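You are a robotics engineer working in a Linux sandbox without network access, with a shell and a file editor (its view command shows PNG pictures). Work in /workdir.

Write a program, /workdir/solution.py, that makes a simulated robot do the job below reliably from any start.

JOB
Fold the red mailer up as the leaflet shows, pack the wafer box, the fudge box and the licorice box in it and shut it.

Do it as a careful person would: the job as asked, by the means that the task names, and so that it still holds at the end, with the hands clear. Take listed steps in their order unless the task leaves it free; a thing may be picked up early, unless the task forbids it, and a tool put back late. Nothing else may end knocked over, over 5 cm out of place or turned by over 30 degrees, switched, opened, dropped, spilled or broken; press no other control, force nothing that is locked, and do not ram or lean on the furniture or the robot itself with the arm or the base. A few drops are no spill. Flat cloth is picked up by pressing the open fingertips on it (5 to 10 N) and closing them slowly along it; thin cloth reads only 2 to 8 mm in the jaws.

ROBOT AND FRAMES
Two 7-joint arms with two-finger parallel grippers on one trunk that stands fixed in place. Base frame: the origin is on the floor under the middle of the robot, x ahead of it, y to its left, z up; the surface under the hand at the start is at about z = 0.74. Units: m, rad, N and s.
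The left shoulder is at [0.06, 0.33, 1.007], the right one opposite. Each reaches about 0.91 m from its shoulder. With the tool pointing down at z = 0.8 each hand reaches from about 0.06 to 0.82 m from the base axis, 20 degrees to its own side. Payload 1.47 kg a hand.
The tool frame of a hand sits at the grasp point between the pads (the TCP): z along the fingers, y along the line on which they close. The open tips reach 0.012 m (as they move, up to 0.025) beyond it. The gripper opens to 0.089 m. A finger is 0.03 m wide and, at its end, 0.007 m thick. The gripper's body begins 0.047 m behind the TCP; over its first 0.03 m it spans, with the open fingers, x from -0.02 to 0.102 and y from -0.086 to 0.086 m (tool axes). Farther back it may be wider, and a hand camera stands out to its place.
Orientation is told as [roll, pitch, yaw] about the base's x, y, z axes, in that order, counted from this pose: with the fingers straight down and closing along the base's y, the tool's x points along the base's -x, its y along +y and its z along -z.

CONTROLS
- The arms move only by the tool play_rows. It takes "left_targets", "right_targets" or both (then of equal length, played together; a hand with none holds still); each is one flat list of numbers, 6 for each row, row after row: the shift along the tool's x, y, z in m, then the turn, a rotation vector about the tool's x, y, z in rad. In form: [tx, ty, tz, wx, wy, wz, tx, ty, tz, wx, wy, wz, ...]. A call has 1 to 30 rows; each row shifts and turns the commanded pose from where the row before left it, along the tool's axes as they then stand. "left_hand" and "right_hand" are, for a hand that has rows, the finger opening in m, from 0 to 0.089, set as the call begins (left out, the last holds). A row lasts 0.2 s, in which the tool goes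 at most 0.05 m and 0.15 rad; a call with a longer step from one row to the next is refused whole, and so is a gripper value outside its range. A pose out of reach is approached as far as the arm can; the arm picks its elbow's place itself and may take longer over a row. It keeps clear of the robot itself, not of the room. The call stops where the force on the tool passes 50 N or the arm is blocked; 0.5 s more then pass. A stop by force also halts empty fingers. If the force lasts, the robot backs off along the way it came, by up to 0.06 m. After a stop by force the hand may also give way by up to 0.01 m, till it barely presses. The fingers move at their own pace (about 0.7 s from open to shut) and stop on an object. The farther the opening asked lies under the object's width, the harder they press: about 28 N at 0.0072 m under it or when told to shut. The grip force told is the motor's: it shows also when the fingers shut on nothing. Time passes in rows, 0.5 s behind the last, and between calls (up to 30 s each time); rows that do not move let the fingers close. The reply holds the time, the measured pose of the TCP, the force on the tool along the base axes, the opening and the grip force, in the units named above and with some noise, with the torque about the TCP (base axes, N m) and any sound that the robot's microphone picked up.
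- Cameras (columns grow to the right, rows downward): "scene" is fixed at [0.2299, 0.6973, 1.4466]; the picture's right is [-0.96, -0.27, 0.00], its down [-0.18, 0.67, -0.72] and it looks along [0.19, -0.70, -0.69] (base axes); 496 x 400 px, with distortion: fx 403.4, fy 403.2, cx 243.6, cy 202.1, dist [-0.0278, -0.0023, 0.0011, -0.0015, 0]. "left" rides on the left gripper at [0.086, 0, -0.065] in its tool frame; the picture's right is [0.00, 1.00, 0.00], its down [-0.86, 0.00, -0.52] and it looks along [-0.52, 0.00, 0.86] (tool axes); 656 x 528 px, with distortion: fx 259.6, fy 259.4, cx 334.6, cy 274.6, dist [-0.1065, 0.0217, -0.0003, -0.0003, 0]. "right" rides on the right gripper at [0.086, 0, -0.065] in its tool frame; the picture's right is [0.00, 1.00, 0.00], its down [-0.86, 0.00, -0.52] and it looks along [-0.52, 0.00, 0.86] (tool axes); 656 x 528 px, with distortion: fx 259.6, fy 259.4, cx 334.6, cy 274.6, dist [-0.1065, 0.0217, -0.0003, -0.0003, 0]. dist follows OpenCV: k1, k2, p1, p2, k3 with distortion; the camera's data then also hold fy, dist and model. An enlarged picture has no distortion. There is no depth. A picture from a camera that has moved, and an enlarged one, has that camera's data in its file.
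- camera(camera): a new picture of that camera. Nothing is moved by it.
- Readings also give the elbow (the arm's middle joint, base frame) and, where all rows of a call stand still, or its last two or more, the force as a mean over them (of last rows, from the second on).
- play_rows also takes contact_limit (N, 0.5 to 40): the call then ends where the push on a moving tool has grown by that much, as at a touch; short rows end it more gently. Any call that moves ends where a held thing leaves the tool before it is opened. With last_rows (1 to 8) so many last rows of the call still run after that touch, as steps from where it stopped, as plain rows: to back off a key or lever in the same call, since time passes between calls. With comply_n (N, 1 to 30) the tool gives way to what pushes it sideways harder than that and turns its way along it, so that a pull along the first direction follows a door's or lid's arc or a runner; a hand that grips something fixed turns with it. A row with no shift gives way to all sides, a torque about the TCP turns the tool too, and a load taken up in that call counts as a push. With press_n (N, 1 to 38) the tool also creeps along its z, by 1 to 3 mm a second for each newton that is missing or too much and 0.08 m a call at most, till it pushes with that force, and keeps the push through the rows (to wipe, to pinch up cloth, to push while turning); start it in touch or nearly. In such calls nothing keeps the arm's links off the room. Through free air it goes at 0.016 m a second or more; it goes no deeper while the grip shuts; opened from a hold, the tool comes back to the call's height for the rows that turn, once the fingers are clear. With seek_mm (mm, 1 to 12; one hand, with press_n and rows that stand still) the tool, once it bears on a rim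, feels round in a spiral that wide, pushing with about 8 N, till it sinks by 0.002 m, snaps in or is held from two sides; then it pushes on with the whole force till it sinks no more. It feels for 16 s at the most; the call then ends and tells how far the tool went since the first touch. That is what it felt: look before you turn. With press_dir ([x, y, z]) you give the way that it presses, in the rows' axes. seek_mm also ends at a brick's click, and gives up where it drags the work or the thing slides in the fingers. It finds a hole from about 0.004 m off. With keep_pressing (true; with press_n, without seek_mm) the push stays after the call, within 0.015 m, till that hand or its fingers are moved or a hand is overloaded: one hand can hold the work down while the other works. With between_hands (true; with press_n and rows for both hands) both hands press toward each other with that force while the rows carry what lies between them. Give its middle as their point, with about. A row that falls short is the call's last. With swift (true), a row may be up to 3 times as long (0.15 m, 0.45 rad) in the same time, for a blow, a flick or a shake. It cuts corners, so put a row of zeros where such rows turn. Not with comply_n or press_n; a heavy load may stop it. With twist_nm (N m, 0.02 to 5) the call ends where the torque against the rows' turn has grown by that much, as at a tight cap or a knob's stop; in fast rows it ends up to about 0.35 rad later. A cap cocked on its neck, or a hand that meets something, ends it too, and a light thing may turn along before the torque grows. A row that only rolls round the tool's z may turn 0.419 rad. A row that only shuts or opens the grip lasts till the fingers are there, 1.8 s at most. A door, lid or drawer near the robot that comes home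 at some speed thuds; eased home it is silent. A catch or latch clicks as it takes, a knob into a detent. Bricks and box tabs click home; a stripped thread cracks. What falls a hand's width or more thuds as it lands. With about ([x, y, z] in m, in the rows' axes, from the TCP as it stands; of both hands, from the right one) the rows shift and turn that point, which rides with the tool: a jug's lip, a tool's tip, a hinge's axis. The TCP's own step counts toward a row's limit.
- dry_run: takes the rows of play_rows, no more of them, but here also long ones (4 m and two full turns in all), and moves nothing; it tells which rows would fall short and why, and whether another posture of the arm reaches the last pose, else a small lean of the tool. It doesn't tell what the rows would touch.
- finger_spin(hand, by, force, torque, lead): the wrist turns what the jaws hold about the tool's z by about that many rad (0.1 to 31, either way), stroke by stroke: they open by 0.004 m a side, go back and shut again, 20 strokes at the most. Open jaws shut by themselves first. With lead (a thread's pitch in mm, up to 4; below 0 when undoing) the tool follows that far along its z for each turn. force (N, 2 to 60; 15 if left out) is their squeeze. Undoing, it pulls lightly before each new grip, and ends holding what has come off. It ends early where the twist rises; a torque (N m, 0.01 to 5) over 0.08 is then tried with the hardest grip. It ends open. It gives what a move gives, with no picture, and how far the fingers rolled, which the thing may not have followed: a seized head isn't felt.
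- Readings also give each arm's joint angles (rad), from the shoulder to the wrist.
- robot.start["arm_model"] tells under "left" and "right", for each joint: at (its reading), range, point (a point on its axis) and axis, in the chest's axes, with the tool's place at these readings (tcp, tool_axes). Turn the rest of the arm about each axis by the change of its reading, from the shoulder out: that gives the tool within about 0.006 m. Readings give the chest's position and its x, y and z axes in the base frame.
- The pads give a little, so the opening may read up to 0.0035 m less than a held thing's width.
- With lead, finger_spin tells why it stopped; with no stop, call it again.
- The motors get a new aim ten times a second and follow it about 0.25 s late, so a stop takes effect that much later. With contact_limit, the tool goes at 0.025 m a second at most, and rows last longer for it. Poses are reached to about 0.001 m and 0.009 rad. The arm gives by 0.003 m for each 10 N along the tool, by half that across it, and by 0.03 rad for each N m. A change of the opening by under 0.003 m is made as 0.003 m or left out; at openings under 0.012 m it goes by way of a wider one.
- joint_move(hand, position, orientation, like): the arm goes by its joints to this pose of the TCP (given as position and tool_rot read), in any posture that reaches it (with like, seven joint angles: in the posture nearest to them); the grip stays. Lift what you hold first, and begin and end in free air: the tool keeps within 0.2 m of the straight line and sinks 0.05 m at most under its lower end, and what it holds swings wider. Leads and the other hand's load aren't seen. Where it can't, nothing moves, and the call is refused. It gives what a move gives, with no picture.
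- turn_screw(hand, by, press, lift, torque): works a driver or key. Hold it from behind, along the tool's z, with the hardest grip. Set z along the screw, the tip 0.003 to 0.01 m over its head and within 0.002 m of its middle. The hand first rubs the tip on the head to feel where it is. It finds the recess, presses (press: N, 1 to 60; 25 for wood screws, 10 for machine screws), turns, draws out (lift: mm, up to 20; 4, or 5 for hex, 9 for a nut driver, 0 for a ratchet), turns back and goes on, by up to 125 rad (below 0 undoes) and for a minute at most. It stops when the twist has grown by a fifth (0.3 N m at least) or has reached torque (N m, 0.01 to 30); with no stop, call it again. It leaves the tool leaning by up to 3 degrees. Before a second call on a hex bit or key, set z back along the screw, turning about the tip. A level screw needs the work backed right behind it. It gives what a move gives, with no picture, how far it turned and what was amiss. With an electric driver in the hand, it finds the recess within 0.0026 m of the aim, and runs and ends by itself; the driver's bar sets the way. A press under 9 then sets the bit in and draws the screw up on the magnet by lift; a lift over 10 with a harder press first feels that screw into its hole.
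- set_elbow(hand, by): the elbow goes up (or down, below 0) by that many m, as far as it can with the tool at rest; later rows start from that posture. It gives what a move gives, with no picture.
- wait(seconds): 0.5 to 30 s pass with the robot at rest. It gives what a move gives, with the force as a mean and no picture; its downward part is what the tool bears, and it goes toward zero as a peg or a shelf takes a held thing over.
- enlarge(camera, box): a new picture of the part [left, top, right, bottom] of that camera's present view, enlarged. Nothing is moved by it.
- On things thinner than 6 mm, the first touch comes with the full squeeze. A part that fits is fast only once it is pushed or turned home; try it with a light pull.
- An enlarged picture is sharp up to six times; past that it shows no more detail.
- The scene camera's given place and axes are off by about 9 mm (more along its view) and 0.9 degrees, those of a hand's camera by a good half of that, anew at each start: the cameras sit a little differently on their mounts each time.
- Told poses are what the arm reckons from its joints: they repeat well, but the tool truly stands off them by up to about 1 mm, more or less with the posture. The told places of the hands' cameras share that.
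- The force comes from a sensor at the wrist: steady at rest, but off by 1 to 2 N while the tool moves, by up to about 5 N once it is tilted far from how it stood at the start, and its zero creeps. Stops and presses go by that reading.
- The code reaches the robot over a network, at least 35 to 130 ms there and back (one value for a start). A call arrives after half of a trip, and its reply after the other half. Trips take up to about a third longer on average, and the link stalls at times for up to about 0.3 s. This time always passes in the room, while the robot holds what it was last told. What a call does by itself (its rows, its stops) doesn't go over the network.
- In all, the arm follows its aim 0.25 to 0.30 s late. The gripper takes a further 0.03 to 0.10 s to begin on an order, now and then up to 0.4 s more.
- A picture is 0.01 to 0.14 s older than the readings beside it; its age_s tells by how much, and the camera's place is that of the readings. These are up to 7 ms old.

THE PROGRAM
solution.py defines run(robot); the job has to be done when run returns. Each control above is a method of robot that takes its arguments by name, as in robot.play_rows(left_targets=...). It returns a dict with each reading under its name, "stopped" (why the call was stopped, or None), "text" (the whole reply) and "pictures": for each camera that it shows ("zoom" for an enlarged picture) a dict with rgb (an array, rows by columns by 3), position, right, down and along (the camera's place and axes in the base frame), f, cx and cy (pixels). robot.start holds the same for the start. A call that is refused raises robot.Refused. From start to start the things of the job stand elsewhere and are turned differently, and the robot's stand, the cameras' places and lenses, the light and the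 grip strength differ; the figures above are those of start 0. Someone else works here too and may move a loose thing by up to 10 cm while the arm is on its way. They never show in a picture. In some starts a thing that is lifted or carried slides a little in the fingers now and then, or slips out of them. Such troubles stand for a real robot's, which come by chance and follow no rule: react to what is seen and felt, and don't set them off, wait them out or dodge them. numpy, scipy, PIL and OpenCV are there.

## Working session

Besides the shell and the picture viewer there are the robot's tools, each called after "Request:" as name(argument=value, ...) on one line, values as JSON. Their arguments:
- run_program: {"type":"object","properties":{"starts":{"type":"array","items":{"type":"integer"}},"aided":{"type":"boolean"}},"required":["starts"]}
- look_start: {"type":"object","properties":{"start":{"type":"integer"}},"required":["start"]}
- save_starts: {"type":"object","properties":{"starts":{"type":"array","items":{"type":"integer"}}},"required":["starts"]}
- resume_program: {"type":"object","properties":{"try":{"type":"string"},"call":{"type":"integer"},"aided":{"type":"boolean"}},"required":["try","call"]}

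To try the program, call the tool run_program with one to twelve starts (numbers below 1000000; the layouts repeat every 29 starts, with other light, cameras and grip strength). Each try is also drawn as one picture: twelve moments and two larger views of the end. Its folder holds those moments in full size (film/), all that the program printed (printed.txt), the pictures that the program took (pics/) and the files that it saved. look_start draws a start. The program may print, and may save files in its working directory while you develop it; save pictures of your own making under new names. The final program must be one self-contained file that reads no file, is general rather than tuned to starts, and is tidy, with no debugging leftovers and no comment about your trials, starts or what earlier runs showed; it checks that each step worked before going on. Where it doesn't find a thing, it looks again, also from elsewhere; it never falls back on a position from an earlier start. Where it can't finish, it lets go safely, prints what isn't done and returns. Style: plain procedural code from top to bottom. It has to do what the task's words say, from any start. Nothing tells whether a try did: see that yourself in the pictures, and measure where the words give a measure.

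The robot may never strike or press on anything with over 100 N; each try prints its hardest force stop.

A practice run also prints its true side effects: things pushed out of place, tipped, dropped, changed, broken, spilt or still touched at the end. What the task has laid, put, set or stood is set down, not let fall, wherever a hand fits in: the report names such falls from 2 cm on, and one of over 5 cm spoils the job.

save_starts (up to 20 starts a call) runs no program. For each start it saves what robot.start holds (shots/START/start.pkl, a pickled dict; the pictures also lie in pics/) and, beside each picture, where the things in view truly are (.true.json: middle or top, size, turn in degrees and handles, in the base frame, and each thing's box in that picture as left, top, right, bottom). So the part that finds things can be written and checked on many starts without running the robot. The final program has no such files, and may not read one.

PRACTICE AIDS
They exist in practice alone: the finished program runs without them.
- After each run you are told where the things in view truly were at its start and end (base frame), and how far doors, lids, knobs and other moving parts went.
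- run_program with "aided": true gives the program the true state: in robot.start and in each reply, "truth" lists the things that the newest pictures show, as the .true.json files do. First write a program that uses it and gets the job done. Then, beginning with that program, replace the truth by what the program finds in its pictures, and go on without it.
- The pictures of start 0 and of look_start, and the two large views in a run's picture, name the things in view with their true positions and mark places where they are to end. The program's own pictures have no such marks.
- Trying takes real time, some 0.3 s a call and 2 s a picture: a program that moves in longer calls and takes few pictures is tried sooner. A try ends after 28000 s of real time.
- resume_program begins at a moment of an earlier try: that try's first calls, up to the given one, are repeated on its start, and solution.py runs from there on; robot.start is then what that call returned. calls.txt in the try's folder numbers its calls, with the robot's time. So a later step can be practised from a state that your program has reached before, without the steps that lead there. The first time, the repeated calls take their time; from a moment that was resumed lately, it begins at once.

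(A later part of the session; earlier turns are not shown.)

Request:
run_program(starts=[29,31,32,34,36,37], aided=true)

```text
start 29: the program ran to its end; ended at 1342 s after 794 calls; force stops 0; side effects: none; picture: runs/089_start29/film.png
truly, at the start (base frame, m): red mailer middle [0.318, 0.139, 0.741], turned -92.0 degrees; wafer box middle [0.402, -0.331, 0.758], turned 144.0 degrees; red mailer inside top [0.322, 0.139, 0.743], turned -92.0 degrees; fudge box middle [0.445, -0.258, 0.759], turned 149.0 degrees; licorice box middle [0.489, -0.185, 0.758], turned 154.0 degrees; treat board middle [0.445, -0.258, 0.744], turned 149.0 degrees; red mailer lid middle [0.482, 0.132, 0.741], turned to -0.0 degrees (shut 90.0, open 0.0); red mailer back wall middle [0.401, 0.136, 0.741], turned to -0.0 degrees (shut 90.0, open 0.0); red mailer right lid wing middle [0.478, 0.027, 0.741], turned to 0.0 degrees (shut 90.0, open 0.0); red mailer right back ear middle [0.395, 0.023, 0.741], turned to 0.0 degrees (shut 90.0, open 0.0); red mailer tuck flap middle [0.56, 0.129, 0.741], turned to -0.0 degrees (shut 90.0, open 0.0); red mailer left lid wing middle [0.486, 0.237, 0.741], turned to 0.0 degrees (shut 90.0, open 0.0); red mailer left back ear middle [0.404, 0.248, 0.741], turned to 0.0 degrees (shut 90.0, open 0.0); red mailer right outer wall middle [0.313, 0.014, 0.741], turned to -0.0 degrees (shut 90.0, open 0.0); red mailer right wall top middle [0.311, -0.021, 0.741], turned to -0.0 degrees (shut 90.0, open 0.0); red mailer left outer wall middle [0.323, 0.264, 0.741], turned to -0.0 degrees (shut 90.0, open 0.0)
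truly, at the end (base frame, m): red mailer middle [0.519, 0.189, 0.741], turned -91.0 degrees; wafer box middle [0.523, 0.185, 0.772], turned 92.0 degrees; fudge box middle [0.525, 0.218, 0.753], turned -1.0 degrees; licorice box middle [0.525, 0.157, 0.752], turned 1.0 degrees; red mailer left lid wing middle [0.517, 0.268, 0.814], turned to 96.4 degrees (shut 90.0, open 0.0); red mailer left wall top middle [0.52, 0.279, 0.805], turned to 88.8 degrees (shut 90.0, open 0.0); red mailer tuck flap middle [0.463, 0.19, 0.875], turned to 4.6 degrees (shut 90.0, open 0.0); treat board middle [0.445, -0.258, 0.744], turned 149.0 degrees; red mailer left outer wall middle [0.52, 0.282, 0.773], turned to 89.6 degrees (shut 90.0, open 0.0); red mailer left inner wall middle [0.52, 0.275, 0.774], turned to 90.6 degrees (shut 90.0, open 0.0); red mailer lid middle [0.528, 0.189, 0.833], turned to 54.8 degrees (shut 90.0, open 0.0); red mailer right wall top middle [0.518, 0.099, 0.805], turned to 86.5 degrees (shut 90.0, open 0.0); red mailer right lid wing middle [0.514, 0.11, 0.814], turned to 97.7 degrees (shut 90.0, open 0.0); red mailer right outer wall middle [0.518, 0.095, 0.773], turned to 89.6 degrees (shut 90.0, open 0.0); red mailer front wall middle [0.468, 0.19, 0.773], turned to 90.3 degrees (shut 90.0, open 0.0)
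truly, parts that move: red mailer lid turns from 90 (shut) to 0 (open) degrees: -0 at the start, -1.9 to 88.7 on the way, 54.8 at the end; red mailer back wall turns from 90 (shut) to 0 (open) degrees: -0 at the start, -0 to 145 on the way, 90.9 at the end; red mailer right lid wing turns from 90 (shut) to 0 (open) degrees: 0 at the start, -3.7 to 170.6 on the way, 97.7 at the end; red mailer right back ear turns from 90 (shut) to 0 (open) degrees: 0 at the start, -20.3 to 172 on the way, 89.4 at the end; red mailer tuck flap turns from 90 (shut) to 0 (open) degrees: -0 at the start, -56.7 to 104.7 on the way, 4.6 at the end; red mailer left lid wing turns from 90 (shut) to 0 (open) degrees: 0 at the start, -2.6 to 168 on the way, 96.4 at the end; red mailer left back ear turns from 90 (shut) to 0 (open) degrees: 0 at the start, -20.3 to 172 on the way, 89.4 at the end; red mailer right outer wall turns from 90 (shut) to 0 (open) degrees: -0 at the start, -0.1 to 90.7 on the way, 89.6 at the end
place [318.  139.   -2.3] err [-0.2 -0.4  0. ] table [195, 699] boxes [2, 43, 6]
39 slid: F [-7. -3. 17.] w76  [76.8 29.8 -0.8]
  69 front=9/10  87 front=90/88  114 back=0/0  123 back=4/4  143 back=35/34  171 back=87/86182 slid: F [-8. -0. 20.] w78 back=79 rbe=-8 lbe=-8 front=85 rfe=-16 lfe=-16 [91.2  9.1 -8.9]
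196 slid: F [-8. -1. 20.] w76  [28.   5.4  4.4]
  316 li=3/5  325 li=6/8  343 lo=48/48  366 ri=3/4  375 ri=6/6  393 ro=46/91  [425] heard: click
  441 ro=90/90  [467] heard: click
  482 lo=89/90  594 rw=101/98  623 tuck=50/50  654 lw=102/97  691 lid=55/55  724 lid=54/55  759 lid=55/55  794 lid=55/55FAILED RuntimeError('four tries were not enough') ['j:1211', 'job:1207', 'carry_out:1100']

start 31: the program ran to its end; ended at 953 s after 567 calls; force stops 0; side effects: none; picture: runs/089_start31/film.png
truly, at the start (base frame, m): red mailer middle [0.526, 0.063, 0.741], turned -37.0 degrees; wafer box middle [0.576, -0.342, 0.758], turned -172.0 degrees; red mailer inside top [0.528, 0.066, 0.743], turned -37.0 degrees; fudge box middle [0.557, -0.259, 0.759], turned -167.0 degrees; licorice box middle [0.538, -0.176, 0.758], turned -162.0 degrees; treat board middle [0.557, -0.259, 0.744], turned -167.0 degrees; red mailer left front ear middle [0.387, 0.064, 0.741], turned to -0.0 degrees (shut 90.0, open 0.0); red mailer left outer wall middle [0.426, 0.137, 0.741], turned to -0.0 degrees (shut 90.0, open 0.0); red mailer left wall top middle [0.398, 0.158, 0.741], turned to -0.0 degrees (shut 90.0, open 0.0); red mailer front wall middle [0.477, -0.004, 0.741], turned to 0.0 degrees (shut 90.0, open 0.0); red mailer left inner wall middle [0.37, 0.178, 0.741], turned to -0.0 degrees (shut 90.0, open 0.0); red mailer left back ear middle [0.484, 0.195, 0.741], turned to 0.0 degrees (shut 90.0, open 0.0); red mailer back wall middle [0.576, 0.13, 0.741], turned to -0.0 degrees (shut 90.0, open 0.0); red mailer right front ear middle [0.568, -0.07, 0.741], turned to -0.0 degrees (shut 90.0, open 0.0); red mailer left lid wing middle [0.54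, 0.257, 0.741], turned to 0.0 degrees (shut 90.0, open 0.0); red mailer right outer wall middle [0.626, -0.012, 0.741], turned to -0.0 degrees (shut 90.0, open 0.0)
truly, at the end (base frame, m): red mailer middle [0.485, 0.173, 0.741], turned -91.0 degrees; wafer box middle [0.576, -0.342, 0.758], turned -172.0 degrees; red mailer inside top [0.489, 0.173, 0.743], turned -91.0 degrees; fudge box middle [0.557, -0.259, 0.759], turned -167.0 degrees; licorice box middle [0.538, -0.176, 0.758], turned -162.0 degrees; red mailer left inner wall middle [0.487, 0.319, 0.823], turned to 30.2 degrees (shut 90.0, open 0.0); red mailer left lid wing middle [0.569, 0.276, 0.85], turned to -1.3 degrees (shut 90.0, open 0.0); red mailer left wall top middle [0.487, 0.311, 0.791], turned to 1.3 degrees (shut 90.0, open 0.0); red mailer right lid wing middle [0.565, 0.066, 0.85], turned to -1.3 degrees (shut 90.0, open 0.0); red mailer right inner wall middle [0.482, 0.032, 0.785], turned to 75.6 degrees (shut 90.0, open 0.0); red mailer left outer wall middle [0.486, 0.287, 0.765], turned to 47.5 degrees (shut 90.0, open 0.0); red mailer left front ear middle [0.454, 0.261, 0.773], turned to 95.9 degrees (shut 90.0, open 0.0); red mailer right wall top middle [0.482, 0.016, 0.757], turned to 39.3 degrees (shut 90.0, open 0.0); red mailer tuck flap middle [0.587, 0.171, 0.925], turned to 1.1 degrees (shut 90.0, open 0.0); red mailer left back ear middle [0.524, 0.259, 0.776], turned to 98.6 degrees (shut 90.0, open 0.0); treat board middle [0.557, -0.259, 0.744], turned -167.0 degrees
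truly, parts that move: red mailer left front ear turns from 90 (shut) to 0 (open) degrees: -0 at the start, -29 to 167.1 on the way, 95.9 at the end; red mailer left outer wall turns from 90 (shut) to 0 (open) degrees: -0 at the start, -0 to 90.6 on the way, 47.5 at the end; red mailer left wall top turns from 90 (shut) to 0 (open) degrees: -0 at the start, -0.1 to 14.1 on the way, 1.3 at the end; red mailer front wall turns from 90 (shut) to 0 (open) degrees: 0 at the start, 0 to 147.3 on the way, 84.9 at the end; red mailer left inner wall turns from 90 (shut) to 0 (open) degrees: -0 at the start, -0 to 58.4 on the way, 30.2 at the end; red mailer left back ear turns from 90 (shut) to 0 (open) degrees: 0 at the start, -21.5 to 172 on the way, 98.6 at the end; red mailer back wall turns from 90 (shut) to 0 (open) degrees: -0 at the start, -0 to 145.5 on the way, 74.5 at the end; red mailer right front ear turns from 90 (shut) to 0 (open) degrees: -0 at the start, -29 to 165 on the way, 92.6 at the end
place [526.   63.   53.3] err [ 0.2 -1.1 -0. ] table [348, 879] boxes [1, 0, 8]
43 slid: F [-4.  7. 18.] w83  [-20.7  59.2 -17.2]
58 slid: F [-2.  5. 16.] w80  [ -8.7  40.3 -14.1]
73 slid: F [1. 2. 8.] w80  [ -6.5  18.4 -19. ]
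  103 front=9/8  121 front=91/88  144 back=0/0  153 back=4/4  173 back=36/35  200 back=87/86  318 li=4/4  327 li=10/9  345 lo=48/48  368 ri=6/5  386 ro=48/91Trying again: the right tab did not click home.
  433 ro=53/52Trying again: the right hand did not get where it was sent (fell short).
  459 ro=41/46Trying again: the right tab did not click home.
  511 ro=19/19Trying again: the right tab did not click home.
  567 ro=12/12FAILED RuntimeError('four tries were not enough') ['j:1211', 'job:1207', 'carry_out:1100']

start 32: the program ran to its end; ended at 22 s after 26 calls; force stops 0; side effects: none; picture: runs/089_start32/film.png
truly, at the start (base frame, m): red mailer middle [0.413, 0.024, 0.741], turned -124.0 degrees; wafer box middle [0.488, -0.306, 0.758], turned -65.0 degrees; red mailer inside top [0.417, 0.021, 0.743], turned -124.0 degrees; fudge box middle [0.414, -0.349, 0.759], turned -60.0 degrees; licorice box middle [0.341, -0.391, 0.758], turned -55.0 degrees; treat board middle [0.414, -0.349, 0.744], turned -60.0 degrees; red mailer back wall middle [0.482, -0.023, 0.741], turned to -0.0 degrees (shut 90.0, open 0.0); red mailer left back ear middle [0.544, 0.071, 0.741], turned to 0.0 degrees (shut 90.0, open 0.0); red mailer lid middle [0.549, -0.069, 0.741], turned to -0.0 degrees (shut 90.0, open 0.0); red mailer left outer wall middle [0.484, 0.127, 0.741], turned to -0.0 degrees (shut 90.0, open 0.0); red mailer right back ear middle [0.418, -0.115, 0.741], turned to 0.0 degrees (shut 90.0, open 0.0); red mailer front wall middle [0.345, 0.07, 0.741], turned to 0.0 degrees (shut 90.0, open 0.0); red mailer left lid wing middle [0.608, 0.018, 0.741], turned to 0.0 degrees (shut 90.0, open 0.0); red mailer right outer wall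 middle [0.343, -0.08, 0.741], turned to -0.0 degrees (shut 90.0, open 0.0); red mailer left wall top middle [0.503, 0.156, 0.741], turned to -0.0 degrees (shut 90.0, open 0.0); red mailer left front ear middle [0.409, 0.163, 0.741], turned to -0.0 degrees (shut 90.0, open 0.0)
truly, at the end (base frame, m): red mailer middle [0.413, 0.024, 0.741], turned -124.0 degrees; wafer box middle [0.488, -0.306, 0.758], turned -65.0 degrees; red mailer inside top [0.417, 0.021, 0.743], turned -124.0 degrees; fudge box middle [0.414, -0.349, 0.759], turned -60.0 degrees; licorice box middle [0.341, -0.391, 0.758], turned -55.0 degrees; red mailer back wall middle [0.482, -0.023, 0.741], turned to -0.0 degrees (shut 90.0, open 0.0); red mailer lid middle [0.549, -0.069, 0.741], turned to -0.0 degrees (shut 90.0, open 0.0); red mailer right back ear middle [0.418, -0.115, 0.741], turned to 0.0 degrees (shut 90.0, open 0.0); red mailer right lid wing middle [0.49, -0.156, 0.741], turned to 0.0 degrees (shut 90.0, open 0.0); red mailer right outer wall middle [0.343, -0.08, 0.741], turned to -0.0 degrees (shut 90.0, open 0.0); red mailer left back ear middle [0.544, 0.071, 0.741], turned to 0.0 degrees (shut 90.0, open 0.0); red mailer tuck flap middle [0.614, -0.112, 0.741], turned to -0.0 degrees (shut 90.0, open 0.0); red mailer left lid wing middle [0.608, 0.018, 0.741], turned to 0.0 degrees (shut 90.0, open 0.0); red mailer right wall top middle [0.324, -0.109, 0.741], turned to 0.0 degrees (shut 90.0, open 0.0); red mailer front wall middle [0.345, 0.07, 0.741], turned to 0.0 degrees (shut 90.0, open 0.0); red mailer left outer wall middle [0.484, 0.127, 0.741], turned to -0.0 degrees (shut 90.0, open 0.0)
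truly, parts that move: red mailer back wall turns from 90 (shut) to 0 (open) degrees: -0 at the start, -0 to -0 on the way, -0 at the end; red mailer left back ear turns from 90 (shut) to 0 (open) degrees: 0 at the start, 0 to 0 on the way, 0 at the end; red mailer lid turns from 90 (shut) to 0 (open) degrees: -0 at the start, -0 to -0 on the way, -0 at the end; red mailer left outer wall turns from 90 (shut) to 0 (open) degrees: -0 at the start, -0 to -0 on the way, -0 at the end; red mailer right back ear turns from 90 (shut) to 0 (open) degrees: 0 at the start, 0 to 0 on the way, 0 at the end; red mailer front wall turns from 90 (shut) to 0 (open) degrees: 0 at the start, 0 to 0 on the way, 0 at the end; red mailer left lid wing turns from 90 (shut) to 0 (open) degrees: 0 at the start, 0 to 0 on the way, 0 at the end; red mailer right outer wall turns from 90 (shut) to 0 (open) degrees: -0 at the start, -0 to -0 on the way, -0 at the end
FAILED RuntimeError('the left arm found no way to its next place') ['j:1211', 'job:1204', 'survey:673', 'swing_to:268']

start 34: the program ran to its end; ended at 1358 s after 792 calls; force stops 0; side effects: none; picture: runs/089_start34/film.png
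truly, at the start (base frame, m): red mailer middle [0.539, 0.146, 0.741], turned -116.0 degrees; wafer box middle [0.745, -0.31, 0.758], turned -143.0 degrees; red mailer inside top [0.542, 0.144, 0.743], turned -116.0 degrees; fudge box middle [0.689, -0.246, 0.759], turned -138.0 degrees; licorice box middle [0.632, -0.183, 0.758], turned -133.0 degrees; treat board middle [0.689, -0.246, 0.744], turned -138.0 degrees; red mailer right front ear middle [0.416, 0.08, 0.741], turned to -0.0 degrees (shut 90.0, open 0.0); red mailer front wall middle [0.464, 0.182, 0.741], turned to 0.0 degrees (shut 90.0, open 0.0); red mailer right outer wall middle [0.484, 0.033, 0.741], turned to -0.0 degrees (shut 90.0, open 0.0); red mailer right wall top middle [0.469, 0.002, 0.741], turned to -0.0 degrees (shut 90.0, open 0.0); red mailer right inner wall middle [0.454, -0.028, 0.741], turned to -0.0 degrees (shut 90.0, open 0.0); red mailer right back ear middle [0.563, 0.009, 0.741], turned to 0.0 degrees (shut 90.0, open 0.0); red mailer right lid wing middle [0.64, -0.021, 0.741], turned to 0.0 degrees (shut 90.0, open 0.0); red mailer left front ear middle [0.514, 0.283, 0.741], turned to -0.0 degrees (shut 90.0, open 0.0); red mailer back wall middle [0.613, 0.109, 0.741], turned to -0.0 degrees (shut 90.0, open 0.0); red mailer left outer wall middle [0.593, 0.258, 0.741], turned to -0.0 degrees (shut 90.0, open 0.0)
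truly, at the end (base frame, m): red mailer middle [0.515, 0.173, 0.741], turned -86.0 degrees; wafer box middle [0.519, 0.172, 0.772], turned -87.0 degrees; red mailer inside top [0.519, 0.173, 0.743], turned -86.0 degrees; fudge box middle [0.522, 0.203, 0.753], turned -176.0 degrees; licorice box middle [0.526, 0.143, 0.752], turned -175.0 degrees; red mailer left lid wing middle [0.506, 0.253, 0.813], turned to 93.6 degrees (shut 90.0, open 0.0); red mailer left wall top middle [0.509, 0.263, 0.805], turned to 90.0 degrees (shut 90.0, open 0.0); red mailer tuck flap middle [0.459, 0.169, 0.874], turned to 5.5 degrees (shut 90.0, open 0.0); red mailer left outer wall middle [0.509, 0.266, 0.773], turned to 89.6 degrees (shut 90.0, open 0.0); red mailer left inner wall middle [0.509, 0.259, 0.774], turned to 89.3 degrees (shut 90.0, open 0.0); red mailer right wall top middle [0.521, 0.083, 0.805], turned to 84.6 degrees (shut 90.0, open 0.0); red mailer right lid wing middle [0.517, 0.094, 0.814], turned to 96.9 degrees (shut 90.0, open 0.0); red mailer lid middle [0.524, 0.174, 0.833], turned to 54.9 degrees (shut 90.0, open 0.0); red mailer right outer wall middle [0.521, 0.08, 0.773], turned to 89.6 degrees (shut 90.0, open 0.0); red mailer right inner wall middle [0.521, 0.087, 0.774], turned to 94.7 degrees (shut 90.0, open 0.0); red mailer front wall middle [0.464, 0.17, 0.773], turned to 90.0 degrees (shut 90.0, open 0.0)
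truly, parts that move: red mailer right front ear turns from 90 (shut) to 0 (open) degrees: -0 at the start, -30.6 to 167.4 on the way, 90.1 at the end; red mailer front wall turns from 90 (shut) to 0 (open) degrees: 0 at the start, 0 to 147.6 on the way, 90 at the end; red mailer right outer wall turns from 90 (shut) to 0 (open) degrees: -0 at the start, -0 to 90.5 on the way, 89.6 at the end; red mailer right wall top turns from 90 (shut) to 0 (open) degrees: -0 at the start, -0.2 to 87.1 on the way, 84.6 at the end; red mailer right inner wall turns from 90 (shut) to 0 (open) degrees: -0 at the start, -0 to 139.4 on the way, 94.7 at the end; red mailer right back ear turns from 90 (shut) to 0 (open) degrees: 0 at the start, -19.9 to 169.1 on the way, 89.5 at the end; red mailer right lid wing turns from 90 (shut) to 0 (open) degrees: 0 at the start, -1.6 to 168.7 on the way, 96.9 at the end; red mailer left front ear turns from 90 (shut) to 0 (open) degrees: -0 at the start, -30.6 to 166.9 on the way, 89.4 at the end
place [539.  146.  -25.8] err [-0.2  0.  -0.1] table [399, 840] boxes [0, 2, 3]
40 slid: F [ 0.  3. 10.] w81  [22.2 30.2 29.8]
55 slid: F [ 3.  6. 17.] w76  [-4.1 -5.1 -0.8]
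  85 front=8/8  103 front=91/88113 slid: F [ 9. -1. 21.] w77 rfe=-15 front=88 lfe=-15 [-39.3  -1.8  -1.2]
  143 back=0/0  152 back=0/0  161 back=4/4  177 back=34/34  205 back=87/86  322 li=5/4  340 lo=48/48  363 ri=3/5  [372] look lift_edge:raise_side err [-0.5 -1.1 -0.1] (2, [0.99, 0.99], 42, 0.01)
  372 ri=11/11  390 ro=47/47  [419] heard: click
  435 ro=90/90  [464] heard: click
  483 lo=91/90  592 rw=100/97  621 tuck=48/50  652 lw=102/94  687 lid=54/55  722 lid=54/55  757 lid=54/55  792 lid=54/55FAILED RuntimeError('four tries were not enough') ['j:1211', 'job:1207', 'carry_out:1100']

start 36: the program ran to its end; ended at 1352 s after 800 calls; force stops 0; side effects: none; picture: runs/089_start36/film.png
truly, at the start (base frame, m): red mailer middle [0.467, 0.112, 0.741], turned -60.0 degrees; wafer box middle [0.471, -0.223, 0.758], turned 45.0 degrees; red mailer inside top [0.47, 0.114, 0.743], turned -60.0 degrees; fudge box middle [0.536, -0.278, 0.759], turned 50.0 degrees; licorice box middle [0.601, -0.333, 0.758], turned 55.0 degrees; red mailer back wall middle [0.539, 0.154, 0.741], turned to -0.0 degrees (shut 90.0, open 0.0); red mailer right back ear middle [0.594, 0.056, 0.741], turned to 0.0 degrees (shut 90.0, open 0.0); red mailer right outer wall middle [0.53, 0.004, 0.741], turned to -0.0 degrees (shut 90.0, open 0.0); red mailer lid middle [0.609, 0.195, 0.741], turned to -0.0 degrees (shut 90.0, open 0.0); red mailer right wall top middle [0.547, -0.026, 0.741], turned to -0.0 degrees (shut 90.0, open 0.0); red mailer right lid wing middle [0.662, 0.104, 0.741], turned to 0.0 degrees (shut 90.0, open 0.0); red mailer front wall middle [0.395, 0.07, 0.741], turned to 0.0 degrees (shut 90.0, open 0.0); red mailer right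 front ear middle [0.453, -0.027, 0.741], turned to -0.0 degrees (shut 90.0, open 0.0); red mailer left back ear middle [0.481, 0.25, 0.741], turned to 0.0 degrees (shut 90.0, open 0.0); red mailer right inner wall middle [0.564, -0.056, 0.741], turned to -0.0 degrees (shut 90.0, open 0.0); red mailer left outer wall middle [0.404, 0.22, 0.741], turned to -0.0 degrees (shut 90.0, open 0.0)
truly, at the end (base frame, m): red mailer middle [0.501, 0.171, 0.741], turned -94.0 degrees; wafer box middle [0.504, 0.167, 0.772], turned -93.0 degrees; licorice box middle [0.506, 0.142, 0.752], turned 176.0 degrees; red mailer left lid wing middle [0.504, 0.251, 0.814], turned to 94.5 degrees (shut 90.0, open 0.0); red mailer left wall top middle [0.508, 0.261, 0.804], turned to 91.4 degrees (shut 90.0, open 0.0); red mailer tuck flap middle [0.446, 0.175, 0.876], turned to 0.0 degrees (shut 90.0, open 0.0); red mailer left outer wall middle [0.508, 0.264, 0.773], turned to 89.6 degrees (shut 90.0, open 0.0); red mailer right wall top middle [0.494, 0.081, 0.805], turned to 88.3 degrees (shut 90.0, open 0.0); red mailer right lid wing middle [0.491, 0.091, 0.814], turned to 93.7 degrees (shut 90.0, open 0.0); red mailer left inner wall middle [0.508, 0.257, 0.774], turned to 88.0 degrees (shut 90.0, open 0.0); treat board middle [0.536, -0.278, 0.744], turned 50.0 degrees; red mailer lid middle [0.51, 0.17, 0.833], turned to 54.8 degrees (shut 90.0, open 0.0); red mailer right outer wall middle [0.494, 0.078, 0.773], turned to 89.6 degrees (shut 90.0, open 0.0); red mailer right inner wall middle [0.495, 0.085, 0.774], turned to 91.0 degrees (shut 90.0, open 0.0); red mailer front wall middle [0.45, 0.175, 0.773], turned to 90.0 degrees (shut 90.0, open 0.0)
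truly, parts that move: red mailer back wall turns from 90 (shut) to 0 (open) degrees: -0 at the start, -0 to 146 on the way, 90.9 at the end; red mailer right back ear turns from 90 (shut) to 0 (open) degrees: 0 at the start, -22.8 to 166 on the way, 89.4 at the end; red mailer right outer wall turns from 90 (shut) to 0 (open) degrees: -0 at the start, -0 to 90.6 on the way, 89.6 at the end; red mailer lid turns from 90 (shut) to 0 (open) degrees: -0 at the start, -1.2 to 88.7 on the way, 54.8 at the end; red mailer right wall top turns from 90 (shut) to 0 (open) degrees: -0 at the start, -0.1 to 90 on the way, 88.3 at the end; red mailer right lid wing turns from 90 (shut) to 0 (open) degrees: 0 at the start, -1.3 to 163.4 on the way, 93.7 at the end; red mailer front wall turns from 90 (shut) to 0 (open) degrees: 0 at the start, 0 to 148.3 on the way, 90 at the end; red mailer right front ear turns from 90 (shut) to 0 (open) degrees: -0 at the start, -33.6 to 172 on the way, 89.4 at the end
place [467.  112.   30.2] err [-0.3 -0.9  0.2] table [297, 750] boxes [13, 36, 9]
43 slid: F [-4.  4. 13.] w92  [ -5.2  57.2 -23.2]
58 slid: F [-4.  7. 18.] w77  [-11.6   2.6  -7.6]
  88 front=7/8  106 front=90/88  129 back=2/2  149 back=35/34  185 back=88/86195 slid: F [-8.  1. 18.] w78 back=81 rbe=-10 front=87 rfe=-17 lbe=-10 lfe=-17 [52.1 -5.4 -3.6]
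  315 li=4/5  333 lo=49/48  356 ri=4/4  374 ro=48/48  [405] heard: click
  422 ro=90/90  [452] heard: click
  465 lo=90/90Trying again: the box slipped out of the fingers.
  598 rw=95/94  627 tuck=48/49  659 lw=100/95  694 lid=55/55  729 lid=55/55  764 lid=55/55  799 lid=55/55FAILED RuntimeError('four tries were not enough') ['j:1211', 'job:1207', 'carry_out:1100']

start 37: the program ran to its end; ended at 1311 s after 753 calls; force stops 0; side effects: none; picture: runs/089_start37/film.png
truly, at the start (base frame, m): red mailer middle [0.559, 0.191, 0.741], turned -74.0 degrees; wafer box middle [0.488, -0.17, 0.758], turned 66.0 degrees; red mailer inside top [0.562, 0.192, 0.743], turned -74.0 degrees; fudge box middle [0.569, -0.197, 0.759], turned 71.0 degrees; licorice box middle [0.649, -0.225, 0.758], turned 76.0 degrees; treat board middle [0.569, -0.197, 0.744], turned 71.0 degrees; red mailer front wall middle [0.479, 0.168, 0.741], turned to 0.0 degrees (shut 90.0, open 0.0); red mailer left front ear middle [0.449, 0.277, 0.741], turned to -0.0 degrees (shut 90.0, open 0.0); red mailer left outer wall middle [0.524, 0.311, 0.741], turned to -0.0 degrees (shut 90.0, open 0.0); red mailer right front ear middle [0.512, 0.06, 0.741], turned to -0.0 degrees (shut 90.0, open 0.0); red mailer right inner wall middle [0.613, 0.005, 0.741], turned to -0.0 degrees (shut 90.0, open 0.0); red mailer left wall top middle [0.514, 0.345, 0.741], turned to -0.0 degrees (shut 90.0, open 0.0); red mailer right wall top middle [0.603, 0.038, 0.741], turned to -0.0 degrees (shut 90.0, open 0.0); red mailer left inner wall middle [0.505, 0.377, 0.741], turned to -0.0 degrees (shut 90.0, open 0.0); red mailer right outer wall middle [0.593, 0.071, 0.741],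 turned to -0.0 degrees (shut 90.0, open 0.0); red mailer back wall middle [0.639, 0.214, 0.741], turned to -0.0 degrees (shut 90.0, open 0.0)
truly, at the end (base frame, m): red mailer middle [0.503, 0.196, 0.741], turned -88.0 degrees; wafer box middle [0.507, 0.195, 0.772], turned 93.0 degrees; fudge box middle [0.511, 0.225, 0.753], turned 3.0 degrees; licorice box middle [0.511, 0.166, 0.752], turned 3.0 degrees; red mailer left lid wing middle [0.496, 0.275, 0.814], turned to 96.4 degrees (shut 90.0, open 0.0); red mailer left wall top middle [0.499, 0.286, 0.805], turned to 89.3 degrees (shut 90.0, open 0.0); red mailer tuck flap middle [0.448, 0.194, 0.877], turned to -0.7 degrees (shut 90.0, open 0.0); red mailer left outer wall middle [0.499, 0.29, 0.773], turned to 89.6 degrees (shut 90.0, open 0.0); red mailer left inner wall middle [0.499, 0.282, 0.774], turned to 90.0 degrees (shut 90.0, open 0.0); red mailer lid middle [0.512, 0.197, 0.833], turned to 54.9 degrees (shut 90.0, open 0.0); treat board middle [0.569, -0.197, 0.744], turned 71.0 degrees; red mailer right wall top middle [0.506, 0.106, 0.805], turned to 87.4 degrees (shut 90.0, open 0.0); red mailer right lid wing middle [0.502, 0.115, 0.813], turned to 92.7 degrees (shut 90.0, open 0.0); red mailer front wall middle [0.451, 0.194, 0.773], turned to 90.2 degrees (shut 90.0, open 0.0); red mailer right outer wall middle [0.507, 0.103, 0.773], turned to 89.6 degrees (shut 90.0, open 0.0); red mailer right inner wall middle [0.506, 0.11, 0.774], turned to 91.9 degrees (shut 90.0, open 0.0)
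truly, parts that move: red mailer front wall turns from 90 (shut) to 0 (open) degrees: 0 at the start, 0 to 148.3 on the way, 90.2 at the end; red mailer left front ear turns from 90 (shut) to 0 (open) degrees: -0 at the start, -33.8 to 168.1 on the way, 89.4 at the end; red mailer left outer wall turns from 90 (shut) to 0 (open) degrees: -0 at the start, -0 to 90.8 on the way, 89.6 at the end; red mailer right front ear turns from 90 (shut) to 0 (open) degrees: -0 at the start, -33.8 to 165.9 on the way, 91.1 at the end; red mailer right inner wall turns from 90 (shut) to 0 (open) degrees: -0 at the start, -0 to 139.6 on the way, 91.9 at the end; red mailer left wall top turns from 90 (shut) to 0 (open) degrees: -0 at the start, -0.2 to 92.9 on the way, 89.3 at the end; red mailer right wall top turns from 90 (shut) to 0 (open) degrees: -0 at the start, -0.2 to 88.9 on the way, 87.4 at the end; red mailer left inner wall turns from 90 (shut) to 0 (open) degrees: -0 at the start, -0 to 138.7 on the way, 90 at the end
place [559.  191.   16.1] err [ 0.1 -0.3  0.1] table [399, 861] boxes [2, 0, 1]
35 slid: F [-2.  7. 18.] w77  [-17.9 -23.6 -17.3]
  65 front=7/8  83 front=89/8893 slid: F [ 7. -4. 20.] w77 front=88 lfe=-17 rfe=-17 [-33.9  20.1   1.8]
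  123 back=0/0  132 back=4/4  148 back=34/34  176 back=88/86  289 li=5/5  307 lo=48/49  330 ri=3/4  339 ri=6/6  357 ro=50/91  [385] heard: click
  401 ro=90/90  [428] heard: click
  443 lo=91/90  552 rw=95/93  581 tuck=44/46  612 lw=104/97  648 lid=53/54  683 lid=55/55  718 lid=55/55  753 lid=55/55FAILED RuntimeError('four tries were not enough') ['j:1211', 'job:1207', 'carry_out:1100']
```

```bash
cd /workdir; python3 tmp/lg.py 089:37 620 646 | grep -v camer | cut -c1-200; echo; python3 tmp/lg.py 088:47 700 720 | grep -v camer | cut -c1-200;  echo; python3 tmp/lg.py 089:34 668 680 | grep -v camer | cut -c1-200
```

```text
620 play_ r n6 c4 tip[ -21.3 -104.2   63.6] F[ 0. -2.  1.] w34 M[495.  194.    2.9] front=90 lfe=89 lo=90 rfe=90 ri=92 lt=91 rt=88 li=88 ro=90 back=91 lbe=89 rbe=89 lw=97 tuck=46 rw=93 
621 play_ r n8 p24 tip[ -20.7 -103.2   62.7] F[-5. -6. 26.] w35  
622 play_ l n1  tip[-42.8 242.2 276.6] F[ 0. -0. -0.] w32  
623 joint l n0  tip[ 34.1  14.3 270.6] F[ 0. -0. -0.] w32  
626 play_ l n3  tip[ 34.8  14.6 235. ] F[ 0. -0. -0.] w48  
627 play_ l n1  tip[ 33.8  15.  205.4] F[-0. -0. -1.] w48  
628 play_ l n8  tip[ 32.9  15.1 144. ] F[ 0. -0. -0.] w48  
629 play_ l n29  tip[-34.   13.8  84.4] F[-2.  0.  3.] w42 M[502.  195.    2.1] lt=90 li=90 lid=72 tuck=-39 
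630 play_ l n3  tip[-33.8  13.7  86.4] F[-1. -1.  4.] w42 tuck=-60 
631 play_ l n6  tip[-50.4  13.3  71.7] F[2. 1. 3.] w59 lid=81 tuck=-46 
632 play_ l n1  tip[-50.3  13.1  68.4] F[4. 1. 4.] w59 lid=84 tuck=-48 
633 play_ l n1  tip[-50.5  13.2  66. ] F[3. 1. 4.] w59 lid=86 tuck=-50 
634 play_ l n1  tip[-50.7  13.3  63.5] F[3. 1. 5.] w59 lid=88 tuck=-53 
635 play_ l n1  tip[-50.8  13.4  62. ] F[2. 1. 8.] w60  
636 play_ l n1  tip[-48.9  13.3  61.3] F[ 1.  3. 11.] w59 tuck=-55 
637 wait  
638 play_ l n3  tip[-53.9  13.4 133.6] F[ 0. -0. -1.] w57 lid=55 tuck=-13 
639 play_ l n1  tip[-54.9  13.2 135.6] F[ 0. -1. -1.] w57  
640 play_ l n1  tip[-55.   13.3 135.5] F[ 0. -1. -1.] w57  
641 joint l n0  tip[-52.6 240.6 276.4] F[ 0. -1. -1.] w57  
642 play_ r n4  tip[ -22.3 -103.    58.5] F[ 3.  0. 18.] w52  
643 play_ r n3  tip[ -27.7 -106.9   98.1] F[ 0. -1. -0.] w48  
644 play_ r n2  tip[ -22.1 -102.7  131.3] F[ 0. -1.  0.] w48  
645 joint r n0  tip[ -72.2 -326.7  276.7] F[ 0. -1.  0.] w48  

700 play_ l n1  tip[-47.6 240.2 276.5] F[ 0. -0.  1.] w32 M[484. 193.  -1.] front=90 back=90 ro=90 rfe=91 lo=90 lfe=89 rbe=89 rt=89 lbe=89 lt=91 li=88 lw=95 tuck=51 rw=94 ri=90 
701 joint l n0  tip[ 33.4  15.6 267.4] F[0. 0. 0.] w32  
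704 play_ l n3  tip[ 34.6  16.  234.6] F[-0.  0.  0.] w48  
705 play_ l n1  tip[ 33.3  16.2 205.3] F[ 0. -0.  0.] w48  
706 play_ l n8  tip[ 31.6  16.1 145.5] F[-1. -1.  4.] w48 lid=5 tuck=112 
707 play_ l n29  tip[-27.4  15.9  83.8] F[ 2. -1.  2.] w42 lid=68 tuck=105 
708 play_ l n2  tip[-28.2  13.9  85.8] F[ 0. -0.  4.] w42  
709 play_ l n6  tip[-45.9  14.1  71. ] F[2. 1. 3.] w59 lid=81 tuck=97 
710 play_ l n1  tip[-47.7  14.6  67. ] F[2. 1. 4.] w59 lid=85 tuck=94 
711 play_ l n1  tip[-49.   14.1  64.2] F[2. 1. 3.] w59 lid=88 tuck=92 
712 play_ l n1  tip[-49.4  14.   61.2] F[1. 1. 3.] w59 lid=90 tuck=89 
713 play_ l n1  tip[-48.2  14.   59.4] F[-0.  1.  4.] w59  
714 play_ l n1  tip[-46.6  14.   58.7] F[ 1. -0.  7.] w59  
715 play_ l n1  tip[-45.1  14.2  57.5] F[2. 0. 9.] w60  
716 wait  
717 play_ l n3  tip[-49.2  14.1 133.3] F[-0.  0.  0.] w58  
718 play_ l n1  tip[-48.6  14.1 133.7] F[-0.  0.  0.] w58  
719 joint l n0  tip[-48.1 239.1 276.5] F[-0. -0.  0.] w58  
720 play_ r n4  tip[ -21.4 -102.4   57.9] F[-1.  0. 18.] w53  

668 play_ l n8  tip[ 32.4  15.4 144.3] F[ 1. -0.  0.] w48 M[504.  171.    4.2] rfe=90 front=90 ro=90 rt=85 ri=95 rbe=90 rw=97 lfe=89 back=90 lo=90 lbe=89 lt=92 lw=94 li=87 tuck=50 
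669 play_ l n29  tip[-37.7  14.1  87.8] F[-3. -0.  5.] w42 M[513. 171.   3.] lid=73 lt=90 li=89 tuck=-54 
670 play_ l n6  tip[-51.8  14.8  73.9] F[4. 1. 4.] w59 lid=80 tuck=-41 
671 play_ l n1  tip[-57.   14.5  69.1] F[0. 1. 3.] w59 lid=84 
672 play_ l n1  tip[-56.7  14.8  66.5] F[-0.  1.  4.] w59 lid=86 tuck=-45 
673 play_ l n1  tip[-56.7  14.5  64.2] F[1. 0. 4.] w59 lid=87 tuck=-46 
674 play_ l n1  tip[-56.9  14.3  62.7] F[-0.  2.  6.] w59  
675 play_ l n1  tip[-55.8  14.6  61.7] F[-2.  2. 11.] w60  
676 wait  
677 play_ l n3  tip[-57.6  14.  137.1] F[ 0. -0.  0.] w58 lid=55 tuck=-7 
678 play_ l n1  tip[-58.   13.9 138. ] F[1. 0. 0.] w58  
679 play_ l n1  tip[-58.4  13.8 138.2] F[ 1. -0.  0.] w58  
680 joint l n0  tip[-59.1 266.5 276.8] F[0. 0. 0.] w58  
```

```bash
cd /workdir && python3 tmp/lg.py 089:31 196 433 | grep -v camer | awk '/=/ || ($1>398)' | cut -c1-170; echo; python3 tmp/lg.py 089:32 1 26 q | cut -c1-170; tail -12 runs/089_start32/calls.txt | cut -c1-250
```

```text
196 play_ r n10  tip[ -22.8 -195.4  275.6] F[-0. -0. -1.] w66 M[491. 180.   7.] lfe=-14 front=87 lbe=-9 back=86 rfe=-14 rbe=-9 
216 play_ r n14  tip[ 47.  -90.2  23.9] F[-1. -2.  1.] w46 back=91 rbe=100 
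217 play_ r n2  tip[ 40.2 -80.9  23.6] F[ 1. -2.  0.] w33 back=89 rbe=118 
218 play_ r n2  tip[ 45.  -74.3  24.9] F[ 0. -1.  2.] w24 rbe=138 
219 play_ r n2  tip[ 48.4 -73.3  24.6] F[-0. -2.  1.] w17 rbe=150 
220 play_ r n2  tip[ 50.7 -71.9  24.7] F[-2. -2.  2.] w10 rbe=168 
222 play_ r n17  tip[  40.8 -209.4   85.4] F[ 0. -0.  0.] w32 back=86 
223 play_ r n8  tip[  40.6 -209.4  296.6] F[-0. -0.  0.] w32 rbe=97 
233 play_ r n14  tip[-45.5 -90.9  24.2] F[-0. -2.  0.] w46 front=92 rfe=103 
234 play_ r n2  tip[-38.6 -81.2  24.6] F[ 0. -1.  1.] w33 front=87 rfe=118 
235 play_ r n2  tip[-42.5 -75.3  24.7] F[ 0. -2.  0.] w25 rfe=135 
236 play_ r n2  tip[-45.9 -74.1  25.3] F[-0. -2.  0.] w16 front=89 rfe=151 
237 play_ r n2  tip[-50.1 -73.2  24.8] F[ 0. -1.  2.] w9 rfe=165 
239 play_ r n17  tip[ -39.7 -210.2   85.9] F[ 0. -0.  1.] w32 front=86 rfe=95 
265 play_ l n14  tip[47.2 88.9 24.4] F[ 0.  1. -0.] w46 lbe=102 back=92 
266 play_ l n2  tip[40.3 79.8 24.7] F[1. 1. 0.] w33 lbe=118 back=89 
267 play_ l n2  tip[43.8 73.5 25.3] F[-0.  1.  0.] w25 lbe=136 
268 play_ l n2  tip[48.6 71.7 25. ] F[0. 1. 1.] w15 lbe=153 
269 play_ l n2  tip[50.5 70.5 25. ] F[-2.  1.  2.] w9 lbe=172 back=91 
271 play_ l n17  tip[ 40.6 207.9  86.1] F[ 0. -1.  0.] w32 back=86 
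272 play_ l n8  tip[ 40.5 207.  296.4] F[ 0. -0. -0.] w32 lbe=99 
278 play_ l n14  tip[-43.7  88.2  25. ] F[1. 1. 0.] w46 lfe=105 
279 play_ l n2  tip[-37.5  77.   25.3] F[-2.  0. -0.] w31 lfe=126 front=90 
280 play_ l n2  tip[-42.7  72.4  26.1] F[1. 1. 0.] w24 lfe=140 front=88 
282 play_ l n2  tip[-46.8  71.5  24.7] F[-0.  1. -0.] w15 lfe=154 
283 play_ l n2  tip[-50.3  70.7  25. ] F[ 0.  1. -1.] w9 lfe=167 
285 play_ l n17  tip[-41.9 208.3  85.2] F[ 0. -0.  0.] w32 lfe=96 
315 play_ l n29 p14 tip[  0.8 232.2  36.3] F[-1. 12.  6.] w0 lt=13 li=19 
316 play_ l n3  tip[  0.6 260.2  62.3] F[ 0. -0. -0.] w0 lt=-0 li=4 
324 play_ l n29 p14 tip[  0.1 227.3  31.2] F[0. 5. 2.] w0 lt=14 li=27 
325 play_ l n3  tip[ -1.1 259.3  63.9] F[ 0. -0. -1.] w0 lt=1 li=9 
333 play_ l n30 p14 tip[ -0.2 224.5  28.4] F[-0.  4.  2.] w0 lt=14 li=32 
334 play_ l n2 p14 tip[ -0.3 215.7  31.1] F[1. 2. 1.] w0 li=42 
335 play_ l n19  tip[ -9.4 191.2  27.5] F[-0.  1. -0.] w0 lo=9 lt=6 li=40 
336 play_ l n12  tip[-16.6  73.5  88.7] F[-1.  1.  4.] w0 lo=91 lt=14 li=58 
341 play_ r n10  tip[ -2.6 -48.2 266.3] F[ 1. -0.  0.] w0 M[494.  178.    5.9] lt=1 li=30 
342 joint r n0  tip[ -84.8 -304.5  276.2] F[1. 0. 0.] w0 lo=48 
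365 play_ r n29 p14 tip[   1.1 -232.3   37.4] F[ -1. -12.   6.] w0 rt=13 ri=20 
366 play_ r n3  tip[  -0.2 -258.2   62.8] F[ 0. -0. -0.] w0 rt=-0 ri=5 
374 play_ r n30 p14 tip[   2.  -231.7   31.7] F[ -2. -11.   6.] w0 rt=12 ri=23 
375 play_ r n2 p14 tip[   0.6 -221.3   33.9] F[ 0. -3.  1.] w0 rt=15 ri=35 
376 play_ r n18  tip[  -7.8 -190.9   26.3] F[ 0. -1.  1.] w0 ro=9 rt=5 ri=39 
377 play_ r n12  tip[-15.2 -77.1  88.7] F[-1. -5.  5.] w0 rfe=103 ro=91 rt=17 ri=49 
379 play_ r n12  tip[ -15.9 -253.3  193.3] F[ 0. -0.  0.] w0 rfe=95 
383 joint l n0  tip[-27.8 258.5 276.6] F[ 0. -0. -0.] w0 rt=6 ri=28 
400 play_ r n6  tip[   5.6 -216.7  148. ] F[0. 0. 0.] w54  
401 play_ r n26  tip[  5.7 -74.7  55.1] F[1. 1. 2.] w54 rt=17 ri=102 
402 play_ r n2  tip[ 13.5 -73.9  42.5] F[ 0. -0.  2.] w44 rt=15 ri=118 
403 play_ r n2  tip[ 16.1 -81.   35.2] F[ 1. -1.  1.] w29 rfe=92 rbe=90 ri=137 
404 play_ r n2  tip[ 16.  -85.4  35. ] F[1. 0. 4.] w21 rfe=90 rt=29 ri=133 
405 play_ r n4  tip[ 16.1 -89.9  32.5] F[-0. -0.  4.] w12 rt=51 ri=124 
406 play_ r n1  tip[ 17.1 -90.5  28.8] F[ 0. -2.  6.] w11 rt=56 ri=122 
407 play_ r n1  tip[ 17.6 -90.5  26. ] F[ 0. -2.  6.] w11  
408 play_ r n1  tip[ 17.4 -90.8  24.7] F[-1. -3.  7.] w10 rt=58 
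409 play_ r n1  tip[ 17.4 -90.8  24.2] F[-2. -4. 11.] w10 ri=120 
410 play_ r n1  tip[ 17.3 -90.6  23.8] F[-2. -4. 13.] w10  
411 play_ r n1  tip[ 17.5 -90.4  22.8] F[-3. -5. 15.] w10 rt=68 ri=111 
412 play_ r n1  tip[ 17.6 -90.3  22.5] F[-4. -6. 18.] w10  
413 play_ r n1  tip[ 17.3 -90.6  22.4] F[ 0. -1.  3.] w10  
414 play_ r n1  tip[ 17.5 -90.6  22.3] F[-3. -6. 21.] w10  
415 play_ r n1  tip[ 17.6 -90.4  22.3] F[-5. -8. 27.] w10  
416 play_ r n1  tip[ 17.5 -90.3  22.1] F[-5. -8. 27.] w10  
417 play_ r n1  tip[ 17.6 -90.2  22. ] F[-7. -9. 32.] w10  
418 play_ r n1  tip[ 17.6 -90.1  21.9] F[ -8. -10.  35.] w11  
419 play_ r n1  tip[ 17.7 -90.   21.8] F[ -9. -10.  38.] w11  
420 play_ r n1  tip[ 17.7 -89.9  21.5] F[-11. -11.  42.] w11  
421 play_ r n4  tip[ 17.8 -87.5  21.5] F[-10. -11.  40.] w24  
422 play_ r n3  tip[-18.5 -87.7  67.3] F[ 1. -1.  0.] w24 M[492.  177.    4.1] ro=86 rt=43 ri=87 
423 play_ r n8  tip[-19.1 -87.7 290.1] F[1. 0. 1.] w24  
424 joint r n0  tip[  -5.4 -174.8  286.2] F[ 1. -0.  0.] w24  
425 joint r n0  tip[ -16.1 -245.5  282.5] F[ 1. -0.  0.] w24  
426 joint r n0  tip[ -38.3 -290.4  280.1] F[ 0. -0. -0.] w24  
427 joint r n0  tip[ -59.4 -308.2  277.5] F[ 0. -0.  0.] w24  
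428 joint r n0  tip[ -74.2 -305.8  276.4] F[ 0. -0.  1.] w24  
429 play_ l n10  tip[ -2.   49.5 275.1] F[ 0. -0. -0.] w0 ri=73 
430 joint l n0  tip[-33.4 260.  277.3] F[ 0. -0.  0.] w0 rt=40 

1 play_ r n1  tip[ 315.6 -352.6  239.9] F[-0.  0.  0.] w89 q[-1.07, -0.2, 0.75, 2.09, 0.14, 1.21, 2.75] M[413.   24.  -34.1]  survey
2 joint r n0  tip[ 110.5 -115.4  276.8] F[-0. -0.  0.] w89 q[-0.71, -0.44, 0.87, 2.11, 0.61, 1.34, 1.54]  survey
3 joint l n0  tip[ 34.6 -45.9 184.2] F[-0.  0.  0.] w89 q[0.72, 0.19, 0.04, 1.86, 0.1, 1.15, -2.08]  survey
4 camer  survey
5 camer  survey
6 joint l n0  tip[ 31.1  53.9 202.3] F[-0.  0.  0.] w89 q[0.67, 0.14, -0.04, 1.87, -0.09, 1.2, 2.24]  survey
7 camer  survey
8 camer  survey
9 joint l n0  tip[125.8  38.8 147.4] F[-0.  0. -0.] w89 q[0.58, 0.5, 0.03, 1.51, 0.03, 1.19, 0.6]  survey
10 camer  survey
11 camer  survey
12 joint l n0  tip[109.8  15.7 151.9] F[-0.  0. -0.] w89 q[0.5, 0.52, 0.2, 1.48, -0.08, 1.28, 0.39]  survey
13 joint l n0  tip[ 97.3  -6.2 156.9] F[ 0.  0. -0.] w89 q[0.39, 0.52, 0.4, 1.48, -0.18, 1.33, 0.17]  survey
14 joint l n0  tip[ 93.5 -26.8 161.2] F[-0. -0. -0.] w89 q[0.23, 0.57, 0.68, 1.49, -0.33, 1.35, -0.02]  survey
15 joint l n0  tip[ 92.7 -31.  182.9] F[ 0.  0. -0.] w89 q[0.22, 0.55, 0.7, 1.46, -0.33, 1.39, -0.14]  survey
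4 7.7 s camera
5 7.8 s camera
6 13.5 s joint_move
7 13.6 s camera
8 13.7 s camera
9 16.5 s joint_move
10 16.5 s camera
11 16.6 s camera
12 17.7 s joint_move
13 18.8 s joint_move
14 19.9 s joint_move
15 20.9 s joint_move
```

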